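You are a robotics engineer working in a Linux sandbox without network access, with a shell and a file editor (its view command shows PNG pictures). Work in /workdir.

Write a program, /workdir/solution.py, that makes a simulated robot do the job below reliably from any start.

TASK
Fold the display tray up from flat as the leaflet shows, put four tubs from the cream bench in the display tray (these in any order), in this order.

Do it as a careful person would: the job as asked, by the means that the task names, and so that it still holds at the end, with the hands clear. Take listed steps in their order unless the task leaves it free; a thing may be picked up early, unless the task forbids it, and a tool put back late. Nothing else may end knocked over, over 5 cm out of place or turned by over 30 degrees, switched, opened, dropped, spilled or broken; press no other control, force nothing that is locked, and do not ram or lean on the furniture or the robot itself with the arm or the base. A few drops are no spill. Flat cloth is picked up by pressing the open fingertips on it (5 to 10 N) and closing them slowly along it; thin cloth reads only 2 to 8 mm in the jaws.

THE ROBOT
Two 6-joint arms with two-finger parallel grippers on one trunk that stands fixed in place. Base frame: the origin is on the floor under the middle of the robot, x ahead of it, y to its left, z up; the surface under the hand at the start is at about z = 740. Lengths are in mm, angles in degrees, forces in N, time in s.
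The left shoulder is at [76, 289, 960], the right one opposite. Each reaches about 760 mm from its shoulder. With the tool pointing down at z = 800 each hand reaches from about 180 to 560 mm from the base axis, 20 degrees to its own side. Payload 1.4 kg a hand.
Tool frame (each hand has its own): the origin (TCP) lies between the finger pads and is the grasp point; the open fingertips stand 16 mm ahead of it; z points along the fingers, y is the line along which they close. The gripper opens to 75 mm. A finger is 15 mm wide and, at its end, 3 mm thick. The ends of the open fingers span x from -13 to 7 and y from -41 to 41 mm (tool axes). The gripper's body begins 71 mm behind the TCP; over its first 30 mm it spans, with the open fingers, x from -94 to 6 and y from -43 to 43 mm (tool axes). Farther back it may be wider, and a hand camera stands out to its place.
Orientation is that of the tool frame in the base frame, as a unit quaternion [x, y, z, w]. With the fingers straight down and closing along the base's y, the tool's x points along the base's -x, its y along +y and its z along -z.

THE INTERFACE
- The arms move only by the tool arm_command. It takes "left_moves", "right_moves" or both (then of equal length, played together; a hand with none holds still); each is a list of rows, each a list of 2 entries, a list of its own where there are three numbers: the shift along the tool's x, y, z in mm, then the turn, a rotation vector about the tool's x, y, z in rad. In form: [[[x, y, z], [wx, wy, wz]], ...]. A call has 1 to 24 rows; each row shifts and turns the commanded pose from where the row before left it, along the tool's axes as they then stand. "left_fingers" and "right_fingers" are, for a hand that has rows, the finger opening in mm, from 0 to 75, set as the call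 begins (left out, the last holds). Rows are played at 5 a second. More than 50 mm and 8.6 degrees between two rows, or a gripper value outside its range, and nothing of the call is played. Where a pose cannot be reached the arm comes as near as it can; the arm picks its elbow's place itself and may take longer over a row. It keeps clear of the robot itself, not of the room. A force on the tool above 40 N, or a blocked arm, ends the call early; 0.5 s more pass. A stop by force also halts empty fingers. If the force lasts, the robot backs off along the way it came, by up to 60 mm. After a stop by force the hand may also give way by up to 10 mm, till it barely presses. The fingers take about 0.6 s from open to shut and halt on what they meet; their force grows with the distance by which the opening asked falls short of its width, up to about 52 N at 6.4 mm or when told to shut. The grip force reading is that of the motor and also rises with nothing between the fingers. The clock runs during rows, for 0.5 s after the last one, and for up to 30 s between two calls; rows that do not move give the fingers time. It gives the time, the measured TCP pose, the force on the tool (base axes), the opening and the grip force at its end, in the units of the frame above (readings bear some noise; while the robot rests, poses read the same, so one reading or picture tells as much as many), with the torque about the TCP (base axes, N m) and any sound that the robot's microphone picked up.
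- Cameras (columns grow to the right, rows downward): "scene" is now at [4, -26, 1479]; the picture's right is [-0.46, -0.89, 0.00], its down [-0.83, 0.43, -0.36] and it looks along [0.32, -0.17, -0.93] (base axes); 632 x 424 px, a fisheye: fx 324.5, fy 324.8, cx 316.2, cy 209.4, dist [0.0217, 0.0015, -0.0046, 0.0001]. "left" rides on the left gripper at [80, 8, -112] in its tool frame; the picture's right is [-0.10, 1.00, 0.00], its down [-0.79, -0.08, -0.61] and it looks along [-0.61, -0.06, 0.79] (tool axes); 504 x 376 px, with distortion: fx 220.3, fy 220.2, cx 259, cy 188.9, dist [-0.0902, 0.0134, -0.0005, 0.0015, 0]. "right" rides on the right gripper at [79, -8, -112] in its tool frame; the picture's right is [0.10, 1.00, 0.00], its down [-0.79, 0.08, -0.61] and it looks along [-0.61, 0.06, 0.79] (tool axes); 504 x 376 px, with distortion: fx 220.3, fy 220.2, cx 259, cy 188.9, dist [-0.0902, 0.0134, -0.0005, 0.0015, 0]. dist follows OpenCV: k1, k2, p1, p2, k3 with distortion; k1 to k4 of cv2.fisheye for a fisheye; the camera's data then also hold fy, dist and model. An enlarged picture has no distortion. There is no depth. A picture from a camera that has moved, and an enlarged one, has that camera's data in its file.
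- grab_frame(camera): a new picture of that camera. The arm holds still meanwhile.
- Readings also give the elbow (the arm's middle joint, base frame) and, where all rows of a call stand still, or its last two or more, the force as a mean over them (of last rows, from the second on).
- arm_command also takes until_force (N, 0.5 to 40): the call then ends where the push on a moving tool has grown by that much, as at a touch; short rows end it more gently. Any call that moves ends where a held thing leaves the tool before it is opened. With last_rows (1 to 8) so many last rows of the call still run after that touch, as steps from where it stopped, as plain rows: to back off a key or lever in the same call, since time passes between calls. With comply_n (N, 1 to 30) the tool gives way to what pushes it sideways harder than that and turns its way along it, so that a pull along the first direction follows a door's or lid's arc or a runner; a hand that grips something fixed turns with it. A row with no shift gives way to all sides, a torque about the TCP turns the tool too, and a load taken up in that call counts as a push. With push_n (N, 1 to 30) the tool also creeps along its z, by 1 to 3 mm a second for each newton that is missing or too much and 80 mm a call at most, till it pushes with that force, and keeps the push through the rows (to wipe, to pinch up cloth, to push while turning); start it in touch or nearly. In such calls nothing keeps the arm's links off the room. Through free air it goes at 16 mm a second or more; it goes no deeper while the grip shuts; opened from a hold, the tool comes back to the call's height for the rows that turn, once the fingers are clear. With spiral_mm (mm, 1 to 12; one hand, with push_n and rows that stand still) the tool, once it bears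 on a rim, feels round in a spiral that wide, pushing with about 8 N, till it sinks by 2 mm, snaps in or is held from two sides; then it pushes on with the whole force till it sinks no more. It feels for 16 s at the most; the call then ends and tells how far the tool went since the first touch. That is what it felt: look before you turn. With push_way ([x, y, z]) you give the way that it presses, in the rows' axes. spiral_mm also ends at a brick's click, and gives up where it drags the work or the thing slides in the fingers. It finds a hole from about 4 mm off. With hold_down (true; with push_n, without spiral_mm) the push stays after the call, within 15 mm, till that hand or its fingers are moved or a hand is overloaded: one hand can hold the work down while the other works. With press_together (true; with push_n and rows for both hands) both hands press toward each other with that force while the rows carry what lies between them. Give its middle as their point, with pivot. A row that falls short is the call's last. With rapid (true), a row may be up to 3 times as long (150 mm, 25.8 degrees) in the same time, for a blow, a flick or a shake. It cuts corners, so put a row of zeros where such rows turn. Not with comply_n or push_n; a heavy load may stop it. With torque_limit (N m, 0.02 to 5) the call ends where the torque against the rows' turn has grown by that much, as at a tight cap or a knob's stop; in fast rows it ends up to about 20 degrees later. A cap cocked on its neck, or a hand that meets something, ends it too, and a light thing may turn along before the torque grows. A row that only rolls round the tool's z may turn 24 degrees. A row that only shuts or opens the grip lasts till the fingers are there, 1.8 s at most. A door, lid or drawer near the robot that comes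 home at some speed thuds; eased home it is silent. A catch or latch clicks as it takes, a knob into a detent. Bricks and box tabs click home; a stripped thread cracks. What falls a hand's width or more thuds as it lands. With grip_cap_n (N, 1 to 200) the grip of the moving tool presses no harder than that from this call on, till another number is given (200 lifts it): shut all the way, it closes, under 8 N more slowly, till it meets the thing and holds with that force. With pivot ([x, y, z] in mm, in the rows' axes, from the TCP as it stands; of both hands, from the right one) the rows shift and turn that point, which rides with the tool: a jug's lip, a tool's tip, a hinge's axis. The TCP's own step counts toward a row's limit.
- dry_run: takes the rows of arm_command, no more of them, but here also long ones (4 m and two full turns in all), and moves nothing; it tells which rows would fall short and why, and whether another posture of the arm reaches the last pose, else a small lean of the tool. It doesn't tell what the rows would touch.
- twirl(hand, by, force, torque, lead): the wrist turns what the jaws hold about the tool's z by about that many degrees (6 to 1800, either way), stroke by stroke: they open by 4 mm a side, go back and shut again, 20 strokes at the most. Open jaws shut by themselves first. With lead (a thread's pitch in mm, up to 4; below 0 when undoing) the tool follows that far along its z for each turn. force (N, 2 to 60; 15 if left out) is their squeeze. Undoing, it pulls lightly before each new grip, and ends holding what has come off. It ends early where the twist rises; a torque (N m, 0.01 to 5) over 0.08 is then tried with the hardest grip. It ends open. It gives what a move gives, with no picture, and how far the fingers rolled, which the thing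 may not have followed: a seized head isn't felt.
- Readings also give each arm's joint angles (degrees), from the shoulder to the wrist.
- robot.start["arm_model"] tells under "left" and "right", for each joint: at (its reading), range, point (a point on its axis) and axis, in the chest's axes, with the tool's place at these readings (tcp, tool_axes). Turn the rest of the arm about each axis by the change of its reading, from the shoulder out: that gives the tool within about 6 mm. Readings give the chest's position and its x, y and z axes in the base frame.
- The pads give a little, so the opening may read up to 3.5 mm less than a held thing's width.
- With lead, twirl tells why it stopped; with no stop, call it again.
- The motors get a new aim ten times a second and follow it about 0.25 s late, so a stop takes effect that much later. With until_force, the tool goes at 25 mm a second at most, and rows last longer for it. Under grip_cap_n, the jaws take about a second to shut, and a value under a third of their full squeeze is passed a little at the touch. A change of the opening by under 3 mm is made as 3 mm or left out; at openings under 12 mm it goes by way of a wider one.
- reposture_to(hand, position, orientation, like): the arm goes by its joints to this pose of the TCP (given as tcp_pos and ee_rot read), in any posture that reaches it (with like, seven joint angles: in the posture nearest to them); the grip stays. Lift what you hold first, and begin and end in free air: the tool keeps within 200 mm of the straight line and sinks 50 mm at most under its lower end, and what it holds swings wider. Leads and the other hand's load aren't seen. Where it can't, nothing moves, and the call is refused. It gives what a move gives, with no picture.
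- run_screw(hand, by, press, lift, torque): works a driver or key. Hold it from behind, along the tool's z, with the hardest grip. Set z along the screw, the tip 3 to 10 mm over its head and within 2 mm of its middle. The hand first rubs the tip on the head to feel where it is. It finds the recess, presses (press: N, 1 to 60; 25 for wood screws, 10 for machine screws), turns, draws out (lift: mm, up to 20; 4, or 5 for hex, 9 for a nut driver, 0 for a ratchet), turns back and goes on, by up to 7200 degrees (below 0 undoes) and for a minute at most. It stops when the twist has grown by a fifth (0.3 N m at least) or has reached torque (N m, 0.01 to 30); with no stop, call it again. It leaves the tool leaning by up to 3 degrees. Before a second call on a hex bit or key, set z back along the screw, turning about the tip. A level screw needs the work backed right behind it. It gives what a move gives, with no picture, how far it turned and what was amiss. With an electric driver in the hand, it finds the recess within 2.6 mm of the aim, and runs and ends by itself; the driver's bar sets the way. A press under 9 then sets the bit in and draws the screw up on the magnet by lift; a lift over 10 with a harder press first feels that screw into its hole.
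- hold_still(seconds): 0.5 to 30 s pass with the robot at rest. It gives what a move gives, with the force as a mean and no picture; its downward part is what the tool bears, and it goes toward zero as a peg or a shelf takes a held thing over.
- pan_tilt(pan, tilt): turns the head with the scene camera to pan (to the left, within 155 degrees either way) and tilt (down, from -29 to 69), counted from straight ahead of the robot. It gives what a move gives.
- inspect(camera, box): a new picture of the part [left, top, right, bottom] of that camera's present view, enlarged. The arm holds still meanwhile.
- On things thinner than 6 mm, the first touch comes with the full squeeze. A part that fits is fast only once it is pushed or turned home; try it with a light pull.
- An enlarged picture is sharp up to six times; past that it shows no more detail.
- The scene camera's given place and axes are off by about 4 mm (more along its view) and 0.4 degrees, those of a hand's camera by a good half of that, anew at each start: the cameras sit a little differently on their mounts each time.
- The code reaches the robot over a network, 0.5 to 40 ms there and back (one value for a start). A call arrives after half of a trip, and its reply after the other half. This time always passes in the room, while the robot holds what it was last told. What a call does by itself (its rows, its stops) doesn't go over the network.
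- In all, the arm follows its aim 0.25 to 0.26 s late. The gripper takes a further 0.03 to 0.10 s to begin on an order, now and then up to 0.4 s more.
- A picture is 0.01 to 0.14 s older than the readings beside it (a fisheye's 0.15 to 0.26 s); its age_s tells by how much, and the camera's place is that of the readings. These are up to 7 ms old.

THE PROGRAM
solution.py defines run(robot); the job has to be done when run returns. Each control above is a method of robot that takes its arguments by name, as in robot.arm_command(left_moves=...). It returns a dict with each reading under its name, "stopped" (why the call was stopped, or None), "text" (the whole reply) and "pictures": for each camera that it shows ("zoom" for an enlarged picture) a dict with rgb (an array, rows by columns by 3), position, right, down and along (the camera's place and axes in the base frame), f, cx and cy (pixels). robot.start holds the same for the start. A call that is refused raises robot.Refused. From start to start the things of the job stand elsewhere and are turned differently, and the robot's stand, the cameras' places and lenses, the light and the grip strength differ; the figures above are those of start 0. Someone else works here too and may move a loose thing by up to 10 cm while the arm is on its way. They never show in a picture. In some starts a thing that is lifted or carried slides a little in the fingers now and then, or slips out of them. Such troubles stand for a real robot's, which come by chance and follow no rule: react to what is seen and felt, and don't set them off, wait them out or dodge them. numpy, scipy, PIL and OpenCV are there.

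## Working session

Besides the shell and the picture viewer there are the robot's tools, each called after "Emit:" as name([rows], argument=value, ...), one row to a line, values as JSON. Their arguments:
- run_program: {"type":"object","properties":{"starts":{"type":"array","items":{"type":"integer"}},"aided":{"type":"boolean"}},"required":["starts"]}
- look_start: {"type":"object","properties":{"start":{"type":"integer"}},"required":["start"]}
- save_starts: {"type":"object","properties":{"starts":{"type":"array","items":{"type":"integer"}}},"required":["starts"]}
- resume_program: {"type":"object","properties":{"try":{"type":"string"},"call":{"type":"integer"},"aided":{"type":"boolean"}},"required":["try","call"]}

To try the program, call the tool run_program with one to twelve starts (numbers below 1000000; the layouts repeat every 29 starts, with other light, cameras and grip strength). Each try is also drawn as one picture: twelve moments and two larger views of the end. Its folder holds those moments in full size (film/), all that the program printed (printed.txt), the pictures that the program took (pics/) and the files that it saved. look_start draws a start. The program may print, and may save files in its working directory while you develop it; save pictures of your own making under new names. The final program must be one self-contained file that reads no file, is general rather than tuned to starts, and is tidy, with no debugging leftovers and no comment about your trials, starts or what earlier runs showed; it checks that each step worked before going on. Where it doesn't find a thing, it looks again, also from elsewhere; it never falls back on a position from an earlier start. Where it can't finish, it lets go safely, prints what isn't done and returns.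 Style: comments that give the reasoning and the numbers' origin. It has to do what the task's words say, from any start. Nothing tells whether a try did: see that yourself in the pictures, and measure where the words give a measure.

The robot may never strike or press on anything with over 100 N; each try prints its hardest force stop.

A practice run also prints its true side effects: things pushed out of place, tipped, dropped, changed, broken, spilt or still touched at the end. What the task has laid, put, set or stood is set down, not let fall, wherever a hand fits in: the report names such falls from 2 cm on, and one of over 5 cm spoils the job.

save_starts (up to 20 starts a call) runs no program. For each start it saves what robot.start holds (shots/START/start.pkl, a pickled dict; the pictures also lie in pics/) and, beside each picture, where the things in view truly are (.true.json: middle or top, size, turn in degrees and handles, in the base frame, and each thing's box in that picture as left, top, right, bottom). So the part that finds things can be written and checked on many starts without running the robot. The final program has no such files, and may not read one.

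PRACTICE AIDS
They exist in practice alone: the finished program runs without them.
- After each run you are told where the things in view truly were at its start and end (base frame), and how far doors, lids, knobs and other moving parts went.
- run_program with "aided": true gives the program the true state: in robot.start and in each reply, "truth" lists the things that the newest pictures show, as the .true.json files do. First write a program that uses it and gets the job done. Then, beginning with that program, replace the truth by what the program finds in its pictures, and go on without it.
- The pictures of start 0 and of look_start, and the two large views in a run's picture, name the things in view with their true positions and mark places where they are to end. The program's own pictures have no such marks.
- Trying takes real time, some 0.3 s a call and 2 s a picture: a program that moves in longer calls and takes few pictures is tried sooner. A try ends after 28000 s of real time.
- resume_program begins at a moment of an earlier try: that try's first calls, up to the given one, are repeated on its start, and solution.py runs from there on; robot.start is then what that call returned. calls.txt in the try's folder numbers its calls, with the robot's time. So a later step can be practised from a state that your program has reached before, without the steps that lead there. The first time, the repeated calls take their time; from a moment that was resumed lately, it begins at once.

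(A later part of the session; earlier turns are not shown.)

Emit:
run_program(starts=[30013,30014,30015,30016,30017,30018,30019,30020,30021,30022,30023,30024])

```text
start 30013: the program ran to its end; ended at 588 s after 387 calls; force stops 0; side effects: none; picture: runs/082_start30013/film.png
truly, at the start (base frame, mm): display tray middle [419.0, 18.0, 741.0], turned -115.0 degrees; tub middle [465.0, 268.0, 780.0], turned -114.0 degrees; display tray inside top [422.0, 16.0, 743.0], turned -115.0 degrees; tub middle [282.0, 250.0, 780.0], turned -101.0 degrees; tub middle [456.0, -306.0, 780.0], turned -77.0 degrees; tub middle [305.0, -270.0, 780.0], turned -100.0 degrees; display tray front wall middle [323.0, 62.0, 741.0], turned to 0.0 degrees (shut 90.0, open 0.0); display tray left front ear middle [375.0, 172.0, 741.0], turned to 0.0 degrees (shut 90.0, open 0.0); display tray right inner wall middle [349.0, -134.0, 741.0], turned to 0.0 degrees (shut 90.0, open 0.0); display tray right wall top middle [360.0, -109.0, 741.0], turned to 0.0 degrees (shut 90.0, open 0.0); display tray right outer wall middle [371.0, -84.0, 741.0], turned to 0.0 degrees (shut 90.0, open 0.0); display tray right front ear middle [273.0, -49.0, 741.0], turned to 0.0 degrees (shut 90.0, open 0.0); display tray left outer wall middle [466.0, 120.0, 741.0], turned to 0.0 degrees (shut 90.0, open 0.0); display tray left wall top middle [477.0, 145.0, 741.0], turned to 0.0 degrees (shut 90.0, open 0.0); display tray left inner wall middle [488.0, 169.0, 741.0], turned to 0.0 degrees (shut 90.0, open 0.0); display tray right back ear middle [462.0, -136.0, 741.0], turned to 0.0 degrees (shut 90.0, open 0.0)
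truly, at the end (base frame, mm): display tray middle [435.0, 1.0, 741.0], turned -88.0 degrees; tub middle [395.0, 35.0, 783.0], turned -118.0 degrees; display tray inside top [439.0, 2.0, 743.0], turned -88.0 degrees; tub middle [397.0, -32.0, 783.0], turned -114.0 degrees; tub middle [469.0, 36.0, 783.0], turned -57.0 degrees; tub middle [470.0, -37.0, 783.0], turned -44.0 degrees; display tray right front ear middle [392.0, -85.0, 765.0], turned to 89.7 degrees (shut 90.0, open 0.0); display tray left front ear middle [387.0, 85.0, 765.0], turned to 89.7 degrees (shut 90.0, open 0.0); display tray left wall top middle [432.0, 87.0, 789.0], turned to 93.2 degrees (shut 90.0, open 0.0); display tray right wall top middle [438.0, -84.0, 790.0], turned to 87.2 degrees (shut 90.0, open 0.0); display tray left outer wall middle [432.0, 90.0, 766.0], turned to 89.4 degrees (shut 90.0, open 0.0)
truly, parts that move: display tray front wall turns from 90 (shut) to 0 (open) degrees: 0 at the start, -0.1 to 161 on the way, 89.4 at the end; display tray left front ear turns from 90 (shut) to 0 (open) degrees: 0 at the start, -78.2 to 164.4 on the way, 89.7 at the end; display tray right inner wall turns from 90 (shut) to 0 (open) degrees: 0 at the start, 0 to 110.8 on the way, 91.9 at the end; display tray right wall top turns from 90 (shut) to 0 (open) degrees: 0 at the start, 0 to 99.7 on the way, 87.2 at the end; display tray right outer wall turns from 90 (shut) to 0 (open) degrees: 0 at the start, 0 to 92.7 on the way, 89.4 at the end; display tray right front ear turns from 90 (shut) to 0 (open) degrees: 0 at the start, -78.2 to 160.8 on the way, 89.7 at the end; display tray left outer wall turns from 90 (shut) to 0 (open) degrees: 0 at the start, 0 to 90.6 on the way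, 89.4 at the end; display tray left wall top turns from 90 (shut) to 0 (open) degrees: 0 at the start, 0 to 99.9 on the way, 93.2 at the end
Done: the tray is folded and locked, and the four tubs stand in it.

start 30014: the program ran to its end; ended at 598 s after 398 calls; force stops 1, the hardest at 40 N; side effects: none; picture: runs/082_start30014/film.png
truly, at the start (base frame, mm): display tray middle [492.0, -66.0, 741.0], turned -94.0 degrees; tub middle [339.0, -258.0, 780.0], turned -119.0 degrees; display tray inside top [496.0, -67.0, 743.0], turned -94.0 degrees; tub middle [301.0, -342.0, 780.0], turned -90.0 degrees; tub middle [296.0, 257.0, 780.0], turned -56.0 degrees; tub middle [455.0, 282.0, 780.0], turned -61.0 degrees; display tray right front ear middle [379.0, -180.0, 741.0], turned to 0.0 degrees (shut 90.0, open 0.0); display tray front wall middle [387.0, -58.0, 741.0], turned to 0.0 degrees (shut 90.0, open 0.0); display tray left front ear middle [397.0, 63.0, 741.0], turned to 0.0 degrees (shut 90.0, open 0.0); display tray right outer wall middle [484.0, -178.0, 741.0], turned to 0.0 degrees (shut 90.0, open 0.0); display tray right wall top middle [482.0, -206.0, 741.0], turned to 0.0 degrees (shut 90.0, open 0.0); display tray right inner wall middle [480.0, -233.0, 741.0], turned to 0.0 degrees (shut 90.0, open 0.0); display tray left outer wall middle [500.0, 46.0, 741.0], turned to 0.0 degrees (shut 90.0, open 0.0); display tray left wall top middle [503.0, 73.0, 741.0], turned to 0.0 degrees (shut 90.0, open 0.0); display tray left inner wall middle [505.0, 100.0, 741.0], turned to 0.0 degrees (shut 90.0, open 0.0); display tray right back ear middle [587.0, -195.0, 741.0], turned to 0.0 degrees (shut 90.0, open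 0.0)
truly, at the end (base frame, mm): display tray middle [440.0, 4.0, 741.0], turned -89.0 degrees; tub middle [472.0, -34.0, 783.0], turned -96.0 degrees; display tray inside top [444.0, 4.0, 743.0], turned -89.0 degrees; tub middle [472.0, 42.0, 783.0], turned -140.0 degrees; tub middle [409.0, 38.0, 783.0], turned -53.0 degrees; tub middle [405.0, -34.0, 783.0], turned -74.0 degrees; display tray right front ear middle [397.0, -83.0, 765.0], turned to 89.7 degrees (shut 90.0, open 0.0); display tray left front ear middle [393.0, 88.0, 765.0], turned to 89.7 degrees (shut 90.0, open 0.0); display tray right wall top middle [442.0, -82.0, 790.0], turned to 89.8 degrees (shut 90.0, open 0.0)
truly, parts that move: display tray right front ear turns from 90 (shut) to 0 (open) degrees: 0 at the start, -78.8 to 159.9 on the way, 89.7 at the end; display tray front wall turns from 90 (shut) to 0 (open) degrees: 0 at the start, -0.1 to 161.2 on the way, 89.4 at the end; display tray left front ear turns from 90 (shut) to 0 (open) degrees: 0 at the start, -78.8 to 166.7 on the way, 89.7 at the end; display tray right outer wall turns from 90 (shut) to 0 (open) degrees: 0 at the start, -0.1 to 92.6 on the way, 89.4 at the end; display tray right wall top turns from 90 (shut) to 0 (open) degrees: 0 at the start, 0 to 99.8 on the way, 89.8 at the end; display tray right inner wall turns from 90 (shut) to 0 (open) degrees: 0 at the start, 0 to 110.5 on the way, 89.3 at the end; display tray left outer wall turns from 90 (shut) to 0 (open) degrees: 0 at the start, 0 to 90.5 on the way, 89.4 at the end; display tray left wall top turns from 90 (shut) to 0 (open) degrees: 0 at the start, 0 to 99.9 on the way, 83.6 at the end
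drag was interrupted: stopped in row 3 (right hand): the force on the tool passed its limit at 40 N (the readings are from after the stop); the commanded pose is now the measured one
Done: the tray is folded and locked, and the four tubs stand in it.

start 30015: the program ran to its end; ended at 527 s after 349 calls; force stops 0; side effects: none; picture: runs/082_start30015/film.png
truly, at the start (base frame, mm): display tray middle [445.0, -40.0, 741.0], turned -149.0 degrees; tub middle [370.0, 202.0, 780.0], turned -117.0 degrees; display tray inside top [447.0, -44.0, 743.0], turned -149.0 degrees; tub middle [463.0, 236.0, 780.0], turned -112.0 degrees; tub middle [455.0, -337.0, 780.0], turned -94.0 degrees; tub middle [354.0, -423.0, 780.0], turned -101.0 degrees; display tray right front ear middle [288.0, -14.0, 741.0], turned to 0.0 degrees (shut 90.0, open 0.0); display tray right back ear middle [395.0, -192.0, 741.0], turned to 0.0 degrees (shut 90.0, open 0.0); display tray right inner wall middle [302.0, -126.0, 741.0], turned to 0.0 degrees (shut 90.0, open 0.0); display tray right wall top middle [326.0, -112.0, 741.0], turned to 0.0 degrees (shut 90.0, open 0.0); display tray front wall middle [391.0, 50.0, 741.0], turned to 0.0 degrees (shut 90.0, open 0.0); display tray right outer wall middle [349.0, -98.0, 741.0], turned to 0.0 degrees (shut 90.0, open 0.0); display tray back wall middle [500.0, -131.0, 741.0], turned to 0.0 degrees (shut 90.0, open 0.0); display tray left front ear middle [496.0, 112.0, 741.0], turned to 0.0 degrees (shut 90.0, open 0.0); display tray left outer wall middle [542.0, 17.0, 741.0], turned to 0.0 degrees (shut 90.0, open 0.0); display tray left wall top middle [565.0, 32.0, 741.0], turned to 0.0 degrees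 (shut 90.0, open 0.0)
truly, at the end (base frame, mm): display tray middle [445.0, -8.0, 741.0], turned -89.0 degrees; tub middle [409.0, 30.0, 783.0], turned -106.0 degrees; display tray inside top [449.0, -8.0, 743.0], turned -89.0 degrees; tub middle [479.0, 33.0, 783.0], turned 174.0 degrees; tub middle [477.0, -47.0, 783.0], turned -56.0 degrees; tub middle [407.0, -47.0, 783.0], turned -102.0 degrees; display tray right front ear middle [401.0, -94.0, 765.0], turned to 89.7 degrees (shut 90.0, open 0.0); display tray right wall top middle [447.0, -93.0, 790.0], turned to 88.7 degrees (shut 90.0, open 0.0); display tray left front ear middle [398.0, 76.0, 765.0], turned to 89.7 degrees (shut 90.0, open 0.0)
truly, parts that move: display tray right front ear turns from 90 (shut) to 0 (open) degrees: 0 at the start, -78.5 to 159.4 on the way, 89.7 at the end; display tray right back ear turns from 90 (shut) to 0 (open) degrees: 0 at the start, -77.5 to 158.2 on the way, 89.6 at the end; display tray right inner wall turns from 90 (shut) to 0 (open) degrees: 0 at the start, 0 to 111.4 on the way, 90.5 at the end; display tray right wall top turns from 90 (shut) to 0 (open) degrees: 0 at the start, 0 to 99.4 on the way, 88.7 at the end; display tray front wall turns from 90 (shut) to 0 (open) degrees: 0 at the start, -0.1 to 161.1 on the way, 89.4 at the end; display tray right outer wall turns from 90 (shut) to 0 (open) degrees: 0 at the start, 0 to 93.2 on the way, 89.4 at the end; display tray back wall turns from 90 (shut) to 0 (open) degrees: 0 at the start, -0.1 to 161 on the way, 89.4 at the end; display tray left front ear turns from 90 (shut) to 0 (open) degrees: 0 at the start, -78.1 to 155.3 on the way, 89.7 at the end
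Done: the tray is folded and locked, and the four tubs stand in it.

start 30016: the program ran to its end; ended at 564 s after 365 calls; force stops 0; side effects: none; picture: runs/082_start30016/film.png
truly, at the start (base frame, mm): display tray middle [510.0, -41.0, 741.0], turned 78.0 degrees; tub middle [366.0, -252.0, 780.0], turned -104.0 degrees; display tray inside top [506.0, -40.0, 743.0], turned 78.0 degrees; tub middle [367.0, 217.0, 780.0], turned -61.0 degrees; tub middle [390.0, -377.0, 780.0], turned -113.0 degrees; tub middle [543.0, 278.0, 780.0], turned -114.0 degrees; display tray left back ear middle [383.0, -138.0, 741.0], turned to 0.0 degrees (shut 90.0, open 0.0); display tray right back ear middle [433.0, 99.0, 741.0], turned to 0.0 degrees (shut 90.0, open 0.0); display tray left inner wall middle [476.0, -204.0, 741.0], turned to 0.0 degrees (shut 90.0, open 0.0); display tray left wall top middle [482.0, -178.0, 741.0], turned to 0.0 degrees (shut 90.0, open 0.0); display tray left outer wall middle [487.0, -151.0, 741.0], turned to 0.0 degrees (shut 90.0, open 0.0); display tray back wall middle [407.0, -19.0, 741.0], turned to 0.0 degrees (shut 90.0, open 0.0); display tray right outer wall middle [533.0, 69.0, 741.0], turned to 0.0 degrees (shut 90.0, open 0.0); display tray right wall top middle [539.0, 96.0, 741.0], turned to 0.0 degrees (shut 90.0, open 0.0); display tray right inner wall middle [544.0, 123.0, 741.0], turned to 0.0 degrees (shut 90.0, open 0.0); display tray left front ear middle [588.0, -181.0, 741.0], turned to 0.0 degrees (shut 90.0, open 0.0)
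truly, at the end (base frame, mm): display tray middle [447.0, -4.0, 741.0], turned 92.0 degrees; tub middle [480.0, -43.0, 783.0], turned -82.0 degrees; display tray inside top [443.0, -4.0, 743.0], turned 92.0 degrees; tub middle [410.0, 32.0, 783.0], turned -52.0 degrees; tub middle [479.0, 37.0, 783.0], turned 176.0 degrees; tub middle [411.0, -43.0, 783.0], turned -124.0 degrees; display tray left back ear middle [405.0, -91.0, 765.0], turned to 89.7 degrees (shut 90.0, open 0.0); display tray left wall top middle [450.0, -89.0, 789.0], turned to 91.3 degrees (shut 90.0, open 0.0); display tray left outer wall middle [450.0, -93.0, 766.0], turned to 89.4 degrees (shut 90.0, open 0.0); display tray right back ear middle [399.0, 79.0, 765.0], turned to 89.7 degrees (shut 90.0, open 0.0); display tray left inner wall middle [450.0, -86.0, 766.0], turned to 87.9 degrees (shut 90.0, open 0.0)
truly, parts that move: display tray left back ear turns from 90 (shut) to 0 (open) degrees: 0 at the start, -78.7 to 158.7 on the way, 89.7 at the end; display tray right back ear turns from 90 (shut) to 0 (open) degrees: 0 at the start, -78.7 to 158.5 on the way, 89.7 at the end; display tray left inner wall turns from 90 (shut) to 0 (open) degrees: 0 at the start, 0 to 112.1 on the way, 87.9 at the end; display tray left wall top turns from 90 (shut) to 0 (open) degrees: 0 at the start, -0.2 to 99.3 on the way, 91.3 at the end; display tray left outer wall turns from 90 (shut) to 0 (open) degrees: 0 at the start, 0 to 92.6 on the way, 89.4 at the end; display tray back wall turns from 90 (shut) to 0 (open) degrees: 0 at the start, -0.1 to 161.1 on the way, 89.4 at the end; display tray right outer wall turns from 90 (shut) to 0 (open) degrees: 0 at the start, 0 to 90.5 on the way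, 89.4 at the end; display tray right wall top turns from 90 (shut) to 0 (open) degrees: 0 at the start, 0 to 99.9 on the way, 89.7 at the end
Done: the tray is folded and locked, and the four tubs stand in it.

start 30017: the program ran to its end; ended at 604 s after 391 calls; force stops 0; side effects: none; picture: runs/082_start30017/film.png
truly, at the start (base frame, mm): display tray middle [519.0, 25.0, 741.0], turned 46.0 degrees; tub middle [547.0, -310.0, 780.0], turned -74.0 degrees; display tray inside top [517.0, 27.0, 743.0], turned 46.0 degrees; tub middle [434.0, 243.0, 780.0], turned -61.0 degrees; tub middle [401.0, -247.0, 780.0], turned -74.0 degrees; tub middle [461.0, 346.0, 780.0], turned -104.0 degrees; display tray back wall middle [443.0, 98.0, 741.0], turned to 0.0 degrees (shut 90.0, open 0.0); display tray right back ear middle [528.0, 185.0, 741.0], turned to 0.0 degrees (shut 90.0, open 0.0); display tray left back ear middle [360.0, 9.0, 741.0], turned to 0.0 degrees (shut 90.0, open 0.0); display tray right outer wall middle [597.0, 106.0, 741.0], turned to 0.0 degrees (shut 90.0, open 0.0); display tray left outer wall middle [442.0, -57.0, 741.0], turned to 0.0 degrees (shut 90.0, open 0.0); display tray right wall top middle [616.0, 126.0, 741.0], turned to 0.0 degrees (shut 90.0, open 0.0); display tray left wall top middle [423.0, -76.0, 741.0], turned to 0.0 degrees (shut 90.0, open 0.0); display tray right inner wall middle [635.0, 145.0, 741.0], turned to 0.0 degrees (shut 90.0, open 0.0); display tray left inner wall middle [404.0, -96.0, 741.0], turned to 0.0 degrees (shut 90.0, open 0.0); display tray front wall middle [596.0, -48.0, 741.0], turned to 0.0 degrees (shut 90.0, open 0.0)
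truly, at the end (base frame, mm): display tray middle [451.0, -5.0, 741.0], turned 91.0 degrees; tub middle [413.0, 31.0, 783.0], turned -60.0 degrees; display tray inside top [447.0, -5.0, 743.0], turned 91.0 degrees; tub middle [415.0, -43.0, 783.0], turned -76.0 degrees; tub middle [484.0, -40.0, 783.0], turned 59.0 degrees; tub middle [483.0, 32.0, 783.0], turned -144.0 degrees; display tray left back ear middle [407.0, -91.0, 765.0], turned to 89.7 degrees (shut 90.0, open 0.0); display tray left wall top middle [452.0, -91.0, 790.0], turned to 89.9 degrees (shut 90.0, open 0.0); display tray left outer wall middle [452.0, -94.0, 766.0], turned to 89.4 degrees (shut 90.0, open 0.0)
truly, parts that move: display tray back wall turns from 90 (shut) to 0 (open) degrees: 0 at the start, -0.1 to 161 on the way, 89.4 at the end; display tray right back ear turns from 90 (shut) to 0 (open) degrees: 0 at the start, -76.5 to 162.8 on the way, 89.7 at the end; display tray left back ear turns from 90 (shut) to 0 (open) degrees: 0 at the start, -78.1 to 159.2 on the way, 89.7 at the end; display tray right outer wall turns from 90 (shut) to 0 (open) degrees: 0 at the start, 0 to 90.5 on the way, 89.4 at the end; display tray left outer wall turns from 90 (shut) to 0 (open) degrees: 0 at the start, 0 to 92.6 on the way, 89.4 at the end; display tray right wall top turns from 90 (shut) to 0 (open) degrees: 0 at the start, -1.6 to 100 on the way, 88.7 at the end; display tray left wall top turns from 90 (shut) to 0 (open) degrees: 0 at the start, 0 to 99.2 on the way, 89.9 at the end; display tray right inner wall turns from 90 (shut) to 0 (open) degrees: 0 at the start, -1.1 to 110.1 on the way, 90.4 at the end
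Done: the tray is folded and locked, and the four tubs stand in it.

start 30018: the program ran to its end; ended at 565 s after 369 calls; force stops 0; side effects: none; picture: runs/082_start30018/film.png
truly, at the start (base frame, mm): display tray middle [435.0, -38.0, 741.0], turned 167.0 degrees; tub middle [502.0, 242.0, 780.0], turned -120.0 degrees; display tray inside top [434.0, -42.0, 743.0], turned 167.0 degrees; tub middle [570.0, -294.0, 780.0], turned -97.0 degrees; tub middle [582.0, 367.0, 780.0], turned -109.0 degrees; tub middle [374.0, -246.0, 780.0], turned -115.0 degrees; display tray right back ear middle [293.0, -112.0, 741.0], turned to -0.0 degrees (shut 90.0, open 0.0); display tray back wall middle [411.0, -141.0, 741.0], turned to 0.0 degrees (shut 90.0, open 0.0); display tray right outer wall middle [325.0, -12.0, 741.0], turned to 0.0 degrees (shut 90.0, open 0.0); display tray right wall top middle [299.0, -6.0, 741.0], turned to 0.0 degrees (shut 90.0, open 0.0); display tray right inner wall middle [273.0, 0.0, 741.0], turned to 0.0 degrees (shut 90.0, open 0.0); display tray right front ear middle [341.0, 91.0, 741.0], turned to 0.0 degrees (shut 90.0, open 0.0); display tray left back ear middle [529.0, -168.0, 741.0], turned to 0.0 degrees (shut 90.0, open 0.0); display tray front wall middle [459.0, 65.0, 741.0], turned to 0.0 degrees (shut 90.0, open 0.0); display tray left outer wall middle [544.0, -64.0, 741.0], turned to 0.0 degrees (shut 90.0, open 0.0); display tray left wall top middle [571.0, -70.0, 741.0], turned to 0.0 degrees (shut 90.0, open 0.0)
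truly, at the end (base frame, mm): display tray middle [447.0, -3.0, 741.0], turned -89.0 degrees; tub middle [477.0, 28.0, 783.0], turned -78.0 degrees; display tray inside top [451.0, -3.0, 743.0], turned -89.0 degrees; tub middle [479.0, -41.0, 783.0], turned -67.0 degrees; tub middle [411.0, 31.0, 783.0], turned -89.0 degrees; tub middle [404.0, -33.0, 783.0], turned -150.0 degrees; display tray right front ear middle [404.0, -89.0, 765.0], turned to 89.7 degrees (shut 90.0, open 0.0); display tray right wall top middle [449.0, -88.0, 789.0], turned to 93.4 degrees (shut 90.0, open 0.0); display tray left front ear middle [399.0, 81.0, 765.0], turned to 89.7 degrees (shut 90.0, open 0.0)
truly, parts that move: display tray right back ear turns from 90 (shut) to 0 (open) degrees: -0 at the start, -78.7 to 162.3 on the way, 89.6 at the end; display tray back wall turns from 90 (shut) to 0 (open) degrees: 0 at the start, -0.1 to 161.1 on the way, 89.4 at the end; display tray right outer wall turns from 90 (shut) to 0 (open) degrees: 0 at the start, 0 to 92.7 on the way, 89.4 at the end; display tray right wall top turns from 90 (shut) to 0 (open) degrees: 0 at the start, -0.1 to 99.4 on the way, 93.4 at the end; display tray right inner wall turns from 90 (shut) to 0 (open) degrees: 0 at the start, 0 to 110.5 on the way, 85.8 at the end; display tray right front ear turns from 90 (shut) to 0 (open) degrees: 0 at the start, -78.6 to 158.7 on the way, 89.7 at the end; display tray left back ear turns from 90 (shut) to 0 (open) degrees: 0 at the start, -78.4 to 172 on the way, 89.7 at the end; display tray front wall turns from 90 (shut) to 0 (open) degrees: 0 at the start, -0.1 to 161.2 on the way, 89.4 at the end
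Done: the tray is folded and locked, and the four tubs stand in it.

start 30019: the program ran to its end; ended at 606 s after 394 calls; force stops 0; side effects: none; picture: runs/082_start30019/film.png
truly, at the start (base frame, mm): display tray middle [524.0, -1.0, 741.0], turned 63.0 degrees; tub middle [351.0, -205.0, 780.0], turned -122.0 degrees; display tray inside top [520.0, 1.0, 743.0], turned 63.0 degrees; tub middle [575.0, -259.0, 780.0], turned -98.0 degrees; tub middle [582.0, 268.0, 780.0], turned -64.0 degrees; tub middle [389.0, 256.0, 780.0], turned -117.0 degrees; display tray left back ear middle [375.0, -61.0, 741.0], turned to 0.0 degrees (shut 90.0, open 0.0); display tray left inner wall middle [447.0, -149.0, 741.0], turned to 0.0 degrees (shut 90.0, open 0.0); display tray right back ear middle [487.0, 155.0, 741.0], turned to 0.0 degrees (shut 90.0, open 0.0); display tray left wall top middle [460.0, -125.0, 741.0], turned to 0.0 degrees (shut 90.0, open 0.0); display tray left outer wall middle [472.0, -101.0, 741.0], turned to 0.0 degrees (shut 90.0, open 0.0); display tray back wall middle [430.0, 48.0, 741.0], turned to 0.0 degrees (shut 90.0, open 0.0); display tray right outer wall middle [575.0, 99.0, 741.0], turned to 0.0 degrees (shut 90.0, open 0.0); display tray right wall top middle [588.0, 124.0, 741.0], turned to 0.0 degrees (shut 90.0, open 0.0); display tray left front ear middle [561.0, -156.0, 741.0], turned to 0.0 degrees (shut 90.0, open 0.0); display tray right inner wall middle [600.0, 148.0, 741.0], turned to 0.0 degrees (shut 90.0, open 0.0)
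truly, at the end (base frame, mm): display tray middle [445.0, -12.0, 741.0], turned 90.0 degrees; tub middle [473.0, -51.0, 783.0], turned -71.0 degrees; display tray inside top [441.0, -12.0, 743.0], turned 90.0 degrees; tub middle [472.0, 20.0, 783.0], turned -91.0 degrees; tub middle [406.0, 26.0, 783.0], turned -70.0 degrees; tub middle [407.0, -43.0, 783.0], turned -135.0 degrees; display tray left back ear middle [400.0, -98.0, 765.0], turned to 89.7 degrees (shut 90.0, open 0.0); display tray right back ear middle [399.0, 73.0, 765.0], turned to 89.7 degrees (shut 90.0, open 0.0); display tray left wall top middle [445.0, -98.0, 790.0], turned to 82.7 degrees (shut 90.0, open 0.0); display tray right wall top middle [444.0, 73.0, 790.0], turned to 89.6 degrees (shut 90.0, open 0.0)
truly, parts that move: display tray left back ear turns from 90 (shut) to 0 (open) degrees: 0 at the start, -78 to 161.7 on the way, 89.7 at the end; display tray left inner wall turns from 90 (shut) to 0 (open) degrees: 0 at the start, 0 to 111 on the way, 96.4 at the end; display tray right back ear turns from 90 (shut) to 0 (open) degrees: 0 at the start, -77.3 to 159 on the way, 89.7 at the end; display tray left wall top turns from 90 (shut) to 0 (open) degrees: 0 at the start, 0 to 99.8 on the way, 82.7 at the end; display tray left outer wall turns from 90 (shut) to 0 (open) degrees: 0 at the start, -0.1 to 92.6 on the way, 89.4 at the end; display tray back wall turns from 90 (shut) to 0 (open) degrees: 0 at the start, -0.1 to 161 on the way, 89.4 at the end; display tray right outer wall turns from 90 (shut) to 0 (open) degrees: 0 at the start, 0 to 90.5 on the way, 89.4 at the end; display tray right wall top turns from 90 (shut) to 0 (open) degrees: 0 at the start, -0.5 to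 99.9 on the way, 89.6 at the end
Done: the tray is folded and locked, and the four tubs stand in it.

start 30020: the program ran to its end; ended at 599 s after 391 calls; force stops 0; side effects: none; picture: runs/082_start30020/film.png
truly, at the start (base frame, mm): display tray middle [507.0, -121.0, 741.0], turned 35.0 degrees; tub middle [538.0, 133.0, 780.0], turned -118.0 degrees; display tray inside top [504.0, -118.0, 743.0], turned 35.0 degrees; tub middle [652.0, 157.0, 780.0], turned -66.0 degrees; tub middle [403.0, -378.0, 780.0], turned -79.0 degrees; display tray left inner wall middle [371.0, -218.0, 741.0], turned to 0.0 degrees (shut 90.0, open 0.0); display tray left wall top middle [393.0, -202.0, 741.0], turned to 0.0 degrees (shut 90.0, open 0.0); display tray left outer wall middle [415.0, -186.0, 741.0], turned to 0.0 degrees (shut 90.0, open 0.0); display tray left back ear middle [347.0, -107.0, 741.0], turned to 0.0 degrees (shut 90.0, open 0.0); display tray left front ear middle [468.0, -277.0, 741.0], turned to 0.0 degrees (shut 90.0, open 0.0); display tray back wall middle [445.0, -35.0, 741.0], turned to 0.0 degrees (shut 90.0, open 0.0); display tray front wall middle [568.0, -207.0, 741.0], turned to 0.0 degrees (shut 90.0, open 0.0); display tray right outer wall middle [598.0, -56.0, 741.0], turned to 0.0 degrees (shut 90.0, open 0.0); display tray right back ear middle [545.0, 34.0, 741.0], turned to 0.0 degrees (shut 90.0, open 0.0); display tray right wall top middle [621.0, -40.0, 741.0], turned to 0.0 degrees (shut 90.0, open 0.0); display tray right front ear middle [666.0, -136.0, 741.0], turned to 0.0 degrees (shut 90.0, open 0.0)
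truly, at the end (base frame, mm): display tray middle [450.0, -9.0, 741.0], turned 90.0 degrees; tub middle [410.0, 21.0, 783.0], turned 23.0 degrees; display tray inside top [446.0, -9.0, 743.0], turned 90.0 degrees; tub middle [479.0, -38.0, 783.0], turned -149.0 degrees; tub middle [480.0, 29.0, 783.0], turned -85.0 degrees; tub middle [411.0, -45.0, 783.0], turned -57.0 degrees; display tray left back ear middle [405.0, -94.0, 765.0], turned to 89.7 degrees (shut 90.0, open 0.0); display tray left wall top middle [450.0, -94.0, 789.0], turned to 92.2 degrees (shut 90.0, open 0.0); display tray left outer wall middle [450.0, -97.0, 766.0], turned to 89.4 degrees (shut 90.0, open 0.0); display tray right back ear middle [404.0, 76.0, 765.0], turned to 89.7 degrees (shut 90.0, open 0.0); display tray left inner wall middle [450.0, -90.0, 766.0], turned to 86.9 degrees (shut 90.0, open 0.0)
truly, parts that move: display tray left inner wall turns from 90 (shut) to 0 (open) degrees: 0 at the start, 0 to 111.5 on the way, 86.9 at the end; display tray left wall top turns from 90 (shut) to 0 (open) degrees: 0 at the start, 0 to 99.2 on the way, 92.2 at the end; display tray left outer wall turns from 90 (shut) to 0 (open) degrees: 0 at the start, 0 to 92.5 on the way, 89.4 at the end; display tray left back ear turns from 90 (shut) to 0 (open) degrees: 0 at the start, -78.8 to 159.6 on the way, 89.7 at the end; display tray left front ear turns from 90 (shut) to 0 (open) degrees: 0 at the start, -78.2 to 162 on the way, 89.6 at the end; display tray back wall turns from 90 (shut) to 0 (open) degrees: 0 at the start, -0.1 to 161.2 on the way, 89.4 at the end; display tray front wall turns from 90 (shut) to 0 (open) degrees: 0 at the start, -0.1 to 161 on the way, 89.4 at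 the end; display tray right outer wall turns from 90 (shut) to 0 (open) degrees: 0 at the start, 0 to 90.5 on the way, 89.4 at the end
Done: the tray is folded and locked, and the four tubs stand in it.

start 30021: the program ran to its end; ended at 570 s after 373 calls; force stops 0; side effects: none; picture: runs/082_start30021/film.png
truly, at the start (base frame, mm): display tray middle [471.0, 30.0, 741.0], turned 46.0 degrees; tub middle [341.0, 298.0, 780.0], turned -59.0 degrees; display tray inside top [468.0, 32.0, 743.0], turned 46.0 degrees; tub middle [386.0, 432.0, 780.0], turned -119.0 degrees; tub middle [509.0, -194.0, 780.0], turned -106.0 degrees; tub middle [378.0, -226.0, 780.0], turned -89.0 degrees; display tray left back ear middle [312.0, 15.0, 741.0], turned to 0.0 degrees (shut 90.0, open 0.0); display tray left inner wall middle [355.0, -90.0, 741.0], turned to 0.0 degrees (shut 90.0, open 0.0); display tray left wall top middle [374.0, -71.0, 741.0], turned to 0.0 degrees (shut 90.0, open 0.0); display tray left outer wall middle [393.0, -51.0, 741.0], turned to 0.0 degrees (shut 90.0, open 0.0); display tray back wall middle [395.0, 103.0, 741.0], turned to 0.0 degrees (shut 90.0, open 0.0); display tray left front ear middle [461.0, -130.0, 741.0], turned to 0.0 degrees (shut 90.0, open 0.0); display tray right back ear middle [481.0, 190.0, 741.0], turned to 0.0 degrees (shut 90.0, open 0.0); display tray front wall middle [547.0, -44.0, 741.0], turned to 0.0 degrees (shut 90.0, open 0.0); display tray right outer wall middle [550.0, 110.0, 741.0], turned to 0.0 degrees (shut 90.0, open 0.0); display tray right wall top middle [569.0, 130.0, 741.0], turned to 0.0 degrees (shut 90.0, open 0.0)
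truly, at the end (base frame, mm): display tray middle [454.0, 1.0, 741.0], turned 91.0 degrees; tub middle [486.0, -36.0, 783.0], turned -67.0 degrees; display tray inside top [450.0, 1.0, 743.0], turned 91.0 degrees; tub middle [484.0, 35.0, 783.0], turned -54.0 degrees; tub middle [417.0, 40.0, 783.0], turned -68.0 degrees; tub middle [414.0, -28.0, 783.0], turned -166.0 degrees; display tray right back ear middle [408.0, 85.0, 765.0], turned to 89.7 degrees (shut 90.0, open 0.0); display tray left back ear middle [411.0, -85.0, 765.0], turned to 89.7 degrees (shut 90.0, open 0.0); display tray right wall top middle [453.0, 86.0, 790.0], turned to 87.2 degrees (shut 90.0, open 0.0); display tray left wall top middle [456.0, -84.0, 790.0], turned to 79.7 degrees (shut 90.0, open 0.0)
truly, parts that move: display tray left back ear turns from 90 (shut) to 0 (open) degrees: 0 at the start, -78.4 to 160.4 on the way, 89.7 at the end; display tray left inner wall turns from 90 (shut) to 0 (open) degrees: 0 at the start, 0 to 110.4 on the way, 99.3 at the end; display tray left wall top turns from 90 (shut) to 0 (open) degrees: 0 at the start, 0 to 99.8 on the way, 79.7 at the end; display tray left outer wall turns from 90 (shut) to 0 (open) degrees: 0 at the start, 0 to 92.6 on the way, 89.5 at the end; display tray back wall turns from 90 (shut) to 0 (open) degrees: 0 at the start, -0.1 to 161.1 on the way, 89.4 at the end; display tray left front ear turns from 90 (shut) to 0 (open) degrees: 0 at the start, -78 to 159 on the way, 89.6 at the end; display tray right back ear turns from 90 (shut) to 0 (open) degrees: 0 at the start, -76.9 to 157.4 on the way, 89.7 at the end; display tray front wall turns from 90 (shut) to 0 (open) degrees: 0 at the start, -0.1 to 161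 on the way, 89.4 at the end
Done: the tray is folded and locked, and the four tubs stand in it.

start 30022: the program ran to its end; ended at 578 s after 372 calls; force stops 0; side effects: none; picture: runs/082_start30022/film.png
truly, at the start (base frame, mm): display tray middle [474.0, -37.0, 741.0], turned -108.0 degrees; tub middle [435.0, 224.0, 780.0], turned -76.0 degrees; display tray inside top [478.0, -38.0, 743.0], turned -108.0 degrees; tub middle [410.0, -429.0, 780.0], turned -62.0 degrees; tub middle [539.0, 232.0, 780.0], turned -116.0 degrees; tub middle [403.0, -329.0, 780.0], turned -96.0 degrees; display tray right front ear middle [337.0, -120.0, 741.0], turned to 0.0 degrees (shut 90.0, open 0.0); display tray right inner wall middle [422.0, -195.0, 741.0], turned to 0.0 degrees (shut 90.0, open 0.0); display tray right wall top middle [431.0, -170.0, 741.0], turned to 0.0 degrees (shut 90.0, open 0.0); display tray right outer wall middle [439.0, -144.0, 741.0], turned to 0.0 degrees (shut 90.0, open 0.0); display tray front wall middle [374.0, -4.0, 741.0], turned to 0.0 degrees (shut 90.0, open 0.0); display tray left front ear middle [413.0, 111.0, 741.0], turned to 0.0 degrees (shut 90.0, open 0.0); display tray right back ear middle [536.0, -185.0, 741.0], turned to 0.0 degrees (shut 90.0, open 0.0); display tray left outer wall middle [510.0, 70.0, 741.0], turned to 0.0 degrees (shut 90.0, open 0.0); display tray back wall middle [575.0, -70.0, 741.0], turned to 0.0 degrees (shut 90.0, open 0.0); display tray left wall top middle [518.0, 96.0, 741.0], turned to 0.0 degrees (shut 90.0, open 0.0)
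truly, at the end (base frame, mm): display tray middle [437.0, -6.0, 741.0], turned -88.0 degrees; tub middle [470.0, 33.0, 783.0], turned -137.0 degrees; display tray inside top [441.0, -6.0, 743.0], turned -88.0 degrees; tub middle [400.0, 30.0, 783.0], turned -116.0 degrees; tub middle [471.0, -44.0, 783.0], turned -61.0 degrees; tub middle [404.0, -43.0, 783.0], turned -44.0 degrees; display tray right front ear middle [395.0, -92.0, 765.0], turned to 89.7 degrees (shut 90.0, open 0.0); display tray right wall top middle [440.0, -91.0, 789.0], turned to 91.3 degrees (shut 90.0, open 0.0)
truly, parts that move: display tray right front ear turns from 90 (shut) to 0 (open) degrees: 0 at the start, -78.8 to 159.8 on the way, 89.7 at the end; display tray right inner wall turns from 90 (shut) to 0 (open) degrees: 0 at the start, 0 to 111.4 on the way, 87.9 at the end; display tray right wall top turns from 90 (shut) to 0 (open) degrees: 0 at the start, 0 to 99.8 on the way, 91.3 at the end; display tray right outer wall turns from 90 (shut) to 0 (open) degrees: 0 at the start, 0 to 92.6 on the way, 89.4 at the end; display tray front wall turns from 90 (shut) to 0 (open) degrees: 0 at the start, -0.1 to 161.3 on the way, 89.4 at the end; display tray left front ear turns from 90 (shut) to 0 (open) degrees: 0 at the start, -78.8 to 164.3 on the way, 89.7 at the end; display tray right back ear turns from 90 (shut) to 0 (open) degrees: 0 at the start, -77.5 to 159.1 on the way, 89.6 at the end; display tray left outer wall turns from 90 (shut) to 0 (open) degrees: 0 at the start, 0 to 90.5 on the way, 89.4 at the end
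Done: the tray is folded and locked, and the four tubs stand in it.

start 30023: the program ran to its end; ended at 950 s after 609 calls; force stops 0; side effects: crisp tub0 broken; picture: runs/082_start30023/film.png
truly, at the start (base frame, mm): display tray middle [368.0, -29.0, 741.0], turned -99.0 degrees; tub middle [289.0, -279.0, 780.0], turned -121.0 degrees; display tray inside top [371.0, -30.0, 743.0], turned -99.0 degrees; tub middle [495.0, -346.0, 780.0], turned -50.0 degrees; tub middle [410.0, 278.0, 780.0], turned -86.0 degrees; tub middle [298.0, 280.0, 780.0], turned -54.0 degrees; display tray left front ear middle [283.0, 107.0, 741.0], turned to 0.0 degrees (shut 90.0, open 0.0); display tray left inner wall middle [393.0, 136.0, 741.0], turned to 0.0 degrees (shut 90.0, open 0.0); display tray left wall top middle [389.0, 109.0, 741.0], turned to 0.0 degrees (shut 90.0, open 0.0); display tray left outer wall middle [385.0, 82.0, 741.0], turned to 0.0 degrees (shut 90.0, open 0.0); display tray right wall top middle [346.0, -167.0, 741.0], turned to 0.0 degrees (shut 90.0, open 0.0); display tray right inner wall middle [342.0, -194.0, 741.0], turned to 0.0 degrees (shut 90.0, open 0.0); display tray right front ear middle [246.0, -133.0, 741.0], turned to 0.0 degrees (shut 90.0, open 0.0); display tray right outer wall middle [350.0, -140.0, 741.0], turned to 0.0 degrees (shut 90.0, open 0.0); display tray front wall middle [263.0, -13.0, 741.0], turned to 0.0 degrees (shut 90.0, open 0.0); display tray left back ear middle [489.0, 75.0, 741.0], turned to 0.0 degrees (shut 90.0, open 0.0)
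truly, at the end (base frame, mm): display tray middle [433.0, 78.0, 741.0], turned 91.0 degrees; tub middle [349.0, -318.0, 780.0], turned -131.0 degrees; display tray inside top [429.0, 78.0, 743.0], turned 91.0 degrees; tub middle [301.0, 416.0, 780.0], turned -72.0 degrees; tub middle [464.0, 113.0, 783.0], turned -119.0 degrees; tub middle [495.0, -346.0, 780.0], turned -50.0 degrees; display tray right back ear middle [387.0, 163.0, 765.0], turned to 89.7 degrees (shut 90.0, open 0.0); display tray right wall top middle [432.0, 164.0, 789.0], turned to 92.8 degrees (shut 90.0, open 0.0); display tray right outer wall middle [432.0, 167.0, 766.0], turned to 89.4 degrees (shut 90.0, open 0.0); display tray right inner wall middle [433.0, 160.0, 766.0], turned to 86.4 degrees (shut 90.0, open 0.0); display tray back wall middle [352.0, 78.0, 766.0], turned to 89.4 degrees (shut 90.0, open 0.0)
truly, parts that move: display tray left front ear turns from 90 (shut) to 0 (open) degrees: 0 at the start, -78.4 to 165.9 on the way, 89.6 at the end; display tray left inner wall turns from 90 (shut) to 0 (open) degrees: 0 at the start, -1.1 to 111.1 on the way, 90.9 at the end; display tray left wall top turns from 90 (shut) to 0 (open) degrees: 0 at the start, -1.6 to 99.7 on the way, 88.3 at the end; display tray left outer wall turns from 90 (shut) to 0 (open) degrees: 0 at the start, -0.1 to 93.7 on the way, 89.4 at the end; display tray right wall top turns from 90 (shut) to 0 (open) degrees: 0 at the start, 0 to 99.9 on the way, 92.8 at the end; display tray right inner wall turns from 90 (shut) to 0 (open) degrees: 0 at the start, 0 to 110.2 on the way, 86.4 at the end; display tray right front ear turns from 90 (shut) to 0 (open) degrees: 0 at the start, -78.4 to 161.9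 on the way, 89.7 at the end; display tray right outer wall turns from 90 (shut) to 0 (open) degrees: 0 at the start, 0 to 90.5 on the way, 89.4 at the end
stand_aside was interrupted: the fingers missed the tub
stand_in_tray was interrupted: a pose is out of reach
stand_in_tray was interrupted: stopped in row 2 (left hand): the held thing left the tool; the commanded pose is now the measured one
stand_in_tray was interrupted: a pose is out of reach
stand_in_tray was interrupted: a pose is out of reach
stand_in_tray was interrupted: a pose is out of reach
stand_in_tray was interrupted: a pose is out of reach
stand_in_tray was interrupted: a pose is out of reach
stand_in_tray was interrupted: a pose is out of reach
stand_in_tray was interrupted: a pose is out of reach
stand_in_tray was interrupted: a pose is out of reach
stand_in_tray was interrupted: a pose is out of reach
stand_in_tray was interrupted: a pose is out of reach
stand_in_tray was interrupted: a pose is out of reach
Stopped, because stand_in_tray did not succeed. Not done: 3 of the tubs.

start 30024: the program ran to its end; ended at 587 s after 382 calls; force stops 0; side effects: none; picture: runs/082_start30024/film.png
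truly, at the start (base frame, mm): display tray middle [449.0, -39.0, 741.0], turned -108.0 degrees; tub middle [424.0, 205.0, 780.0], turned -73.0 degrees; display tray inside top [453.0, -40.0, 743.0], turned -108.0 degrees; tub middle [560.0, 220.0, 780.0], turned -105.0 degrees; tub middle [570.0, -284.0, 780.0], turned -108.0 degrees; tub middle [447.0, -298.0, 780.0], turned -99.0 degrees; display tray right front ear middle [312.0, -121.0, 741.0], turned to 0.0 degrees (shut 90.0, open 0.0); display tray right wall top middle [405.0, -171.0, 741.0], turned to 0.0 degrees (shut 90.0, open 0.0); display tray right outer wall middle [413.0, -145.0, 741.0], turned to 0.0 degrees (shut 90.0, open 0.0); display tray right inner wall middle [396.0, -197.0, 741.0], turned to 0.0 degrees (shut 90.0, open 0.0); display tray front wall middle [349.0, -5.0, 741.0], turned to 0.0 degrees (shut 90.0, open 0.0); display tray right back ear middle [510.0, -187.0, 741.0], turned to 0.0 degrees (shut 90.0, open 0.0); display tray back wall middle [549.0, -72.0, 741.0], turned to -0.0 degrees (shut 90.0, open 0.0); display tray left front ear middle [388.0, 110.0, 741.0], turned to 0.0 degrees (shut 90.0, open 0.0); display tray left outer wall middle [484.0, 68.0, 741.0], turned to 0.0 degrees (shut 90.0, open 0.0); display tray left wall top middle [493.0, 94.0, 741.0], turned to 0.0 degrees (shut 90.0, open 0.0)
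truly, at the end (base frame, mm): display tray middle [440.0, 4.0, 741.0], turned -88.0 degrees; tub middle [401.0, 38.0, 783.0], turned -66.0 degrees; display tray inside top [444.0, 5.0, 743.0], turned -88.0 degrees; tub middle [474.0, -33.0, 783.0], turned -66.0 degrees; tub middle [466.0, 35.0, 783.0], turned -61.0 degrees; tub middle [402.0, -30.0, 783.0], turned -119.0 degrees; display tray right front ear middle [399.0, -83.0, 765.0], turned to 89.7 degrees (shut 90.0, open 0.0); display tray left front ear middle [391.0, 87.0, 765.0], turned to 89.7 degrees (shut 90.0, open 0.0); display tray right wall top middle [444.0, -81.0, 790.0], turned to 86.4 degrees (shut 90.0, open 0.0); display tray left wall top middle [436.0, 90.0, 790.0], turned to 88.4 degrees (shut 90.0, open 0.0)
truly, parts that move: display tray right front ear turns from 90 (shut) to 0 (open) degrees: 0 at the start, -78.7 to 159.7 on the way, 89.7 at the end; display tray right wall top turns from 90 (shut) to 0 (open) degrees: 0 at the start, 0 to 99.4 on the way, 86.4 at the end; display tray right outer wall turns from 90 (shut) to 0 (open) degrees: 0 at the start, 0 to 92.3 on the way, 89.4 at the end; display tray right inner wall turns from 90 (shut) to 0 (open) degrees: 0 at the start, 0 to 110.2 on the way, 92.8 at the end; display tray front wall turns from 90 (shut) to 0 (open) degrees: 0 at the start, -0.1 to 161.2 on the way, 89.4 at the end; display tray right back ear turns from 90 (shut) to 0 (open) degrees: 0 at the start, -78 to 160.3 on the way, 89.6 at the end; display tray back wall turns from 90 (shut) to 0 (open) degrees: -0 at the start, -0.1 to 160.9 on the way, 89.3 at the end; display tray left front ear turns from 90 (shut) to 0 (open) degrees: 0 at the start,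 -78.3 to 163.9 on the way, 89.7 at the end
Done: the tray is folded and locked, and the four tubs stand in it.
```

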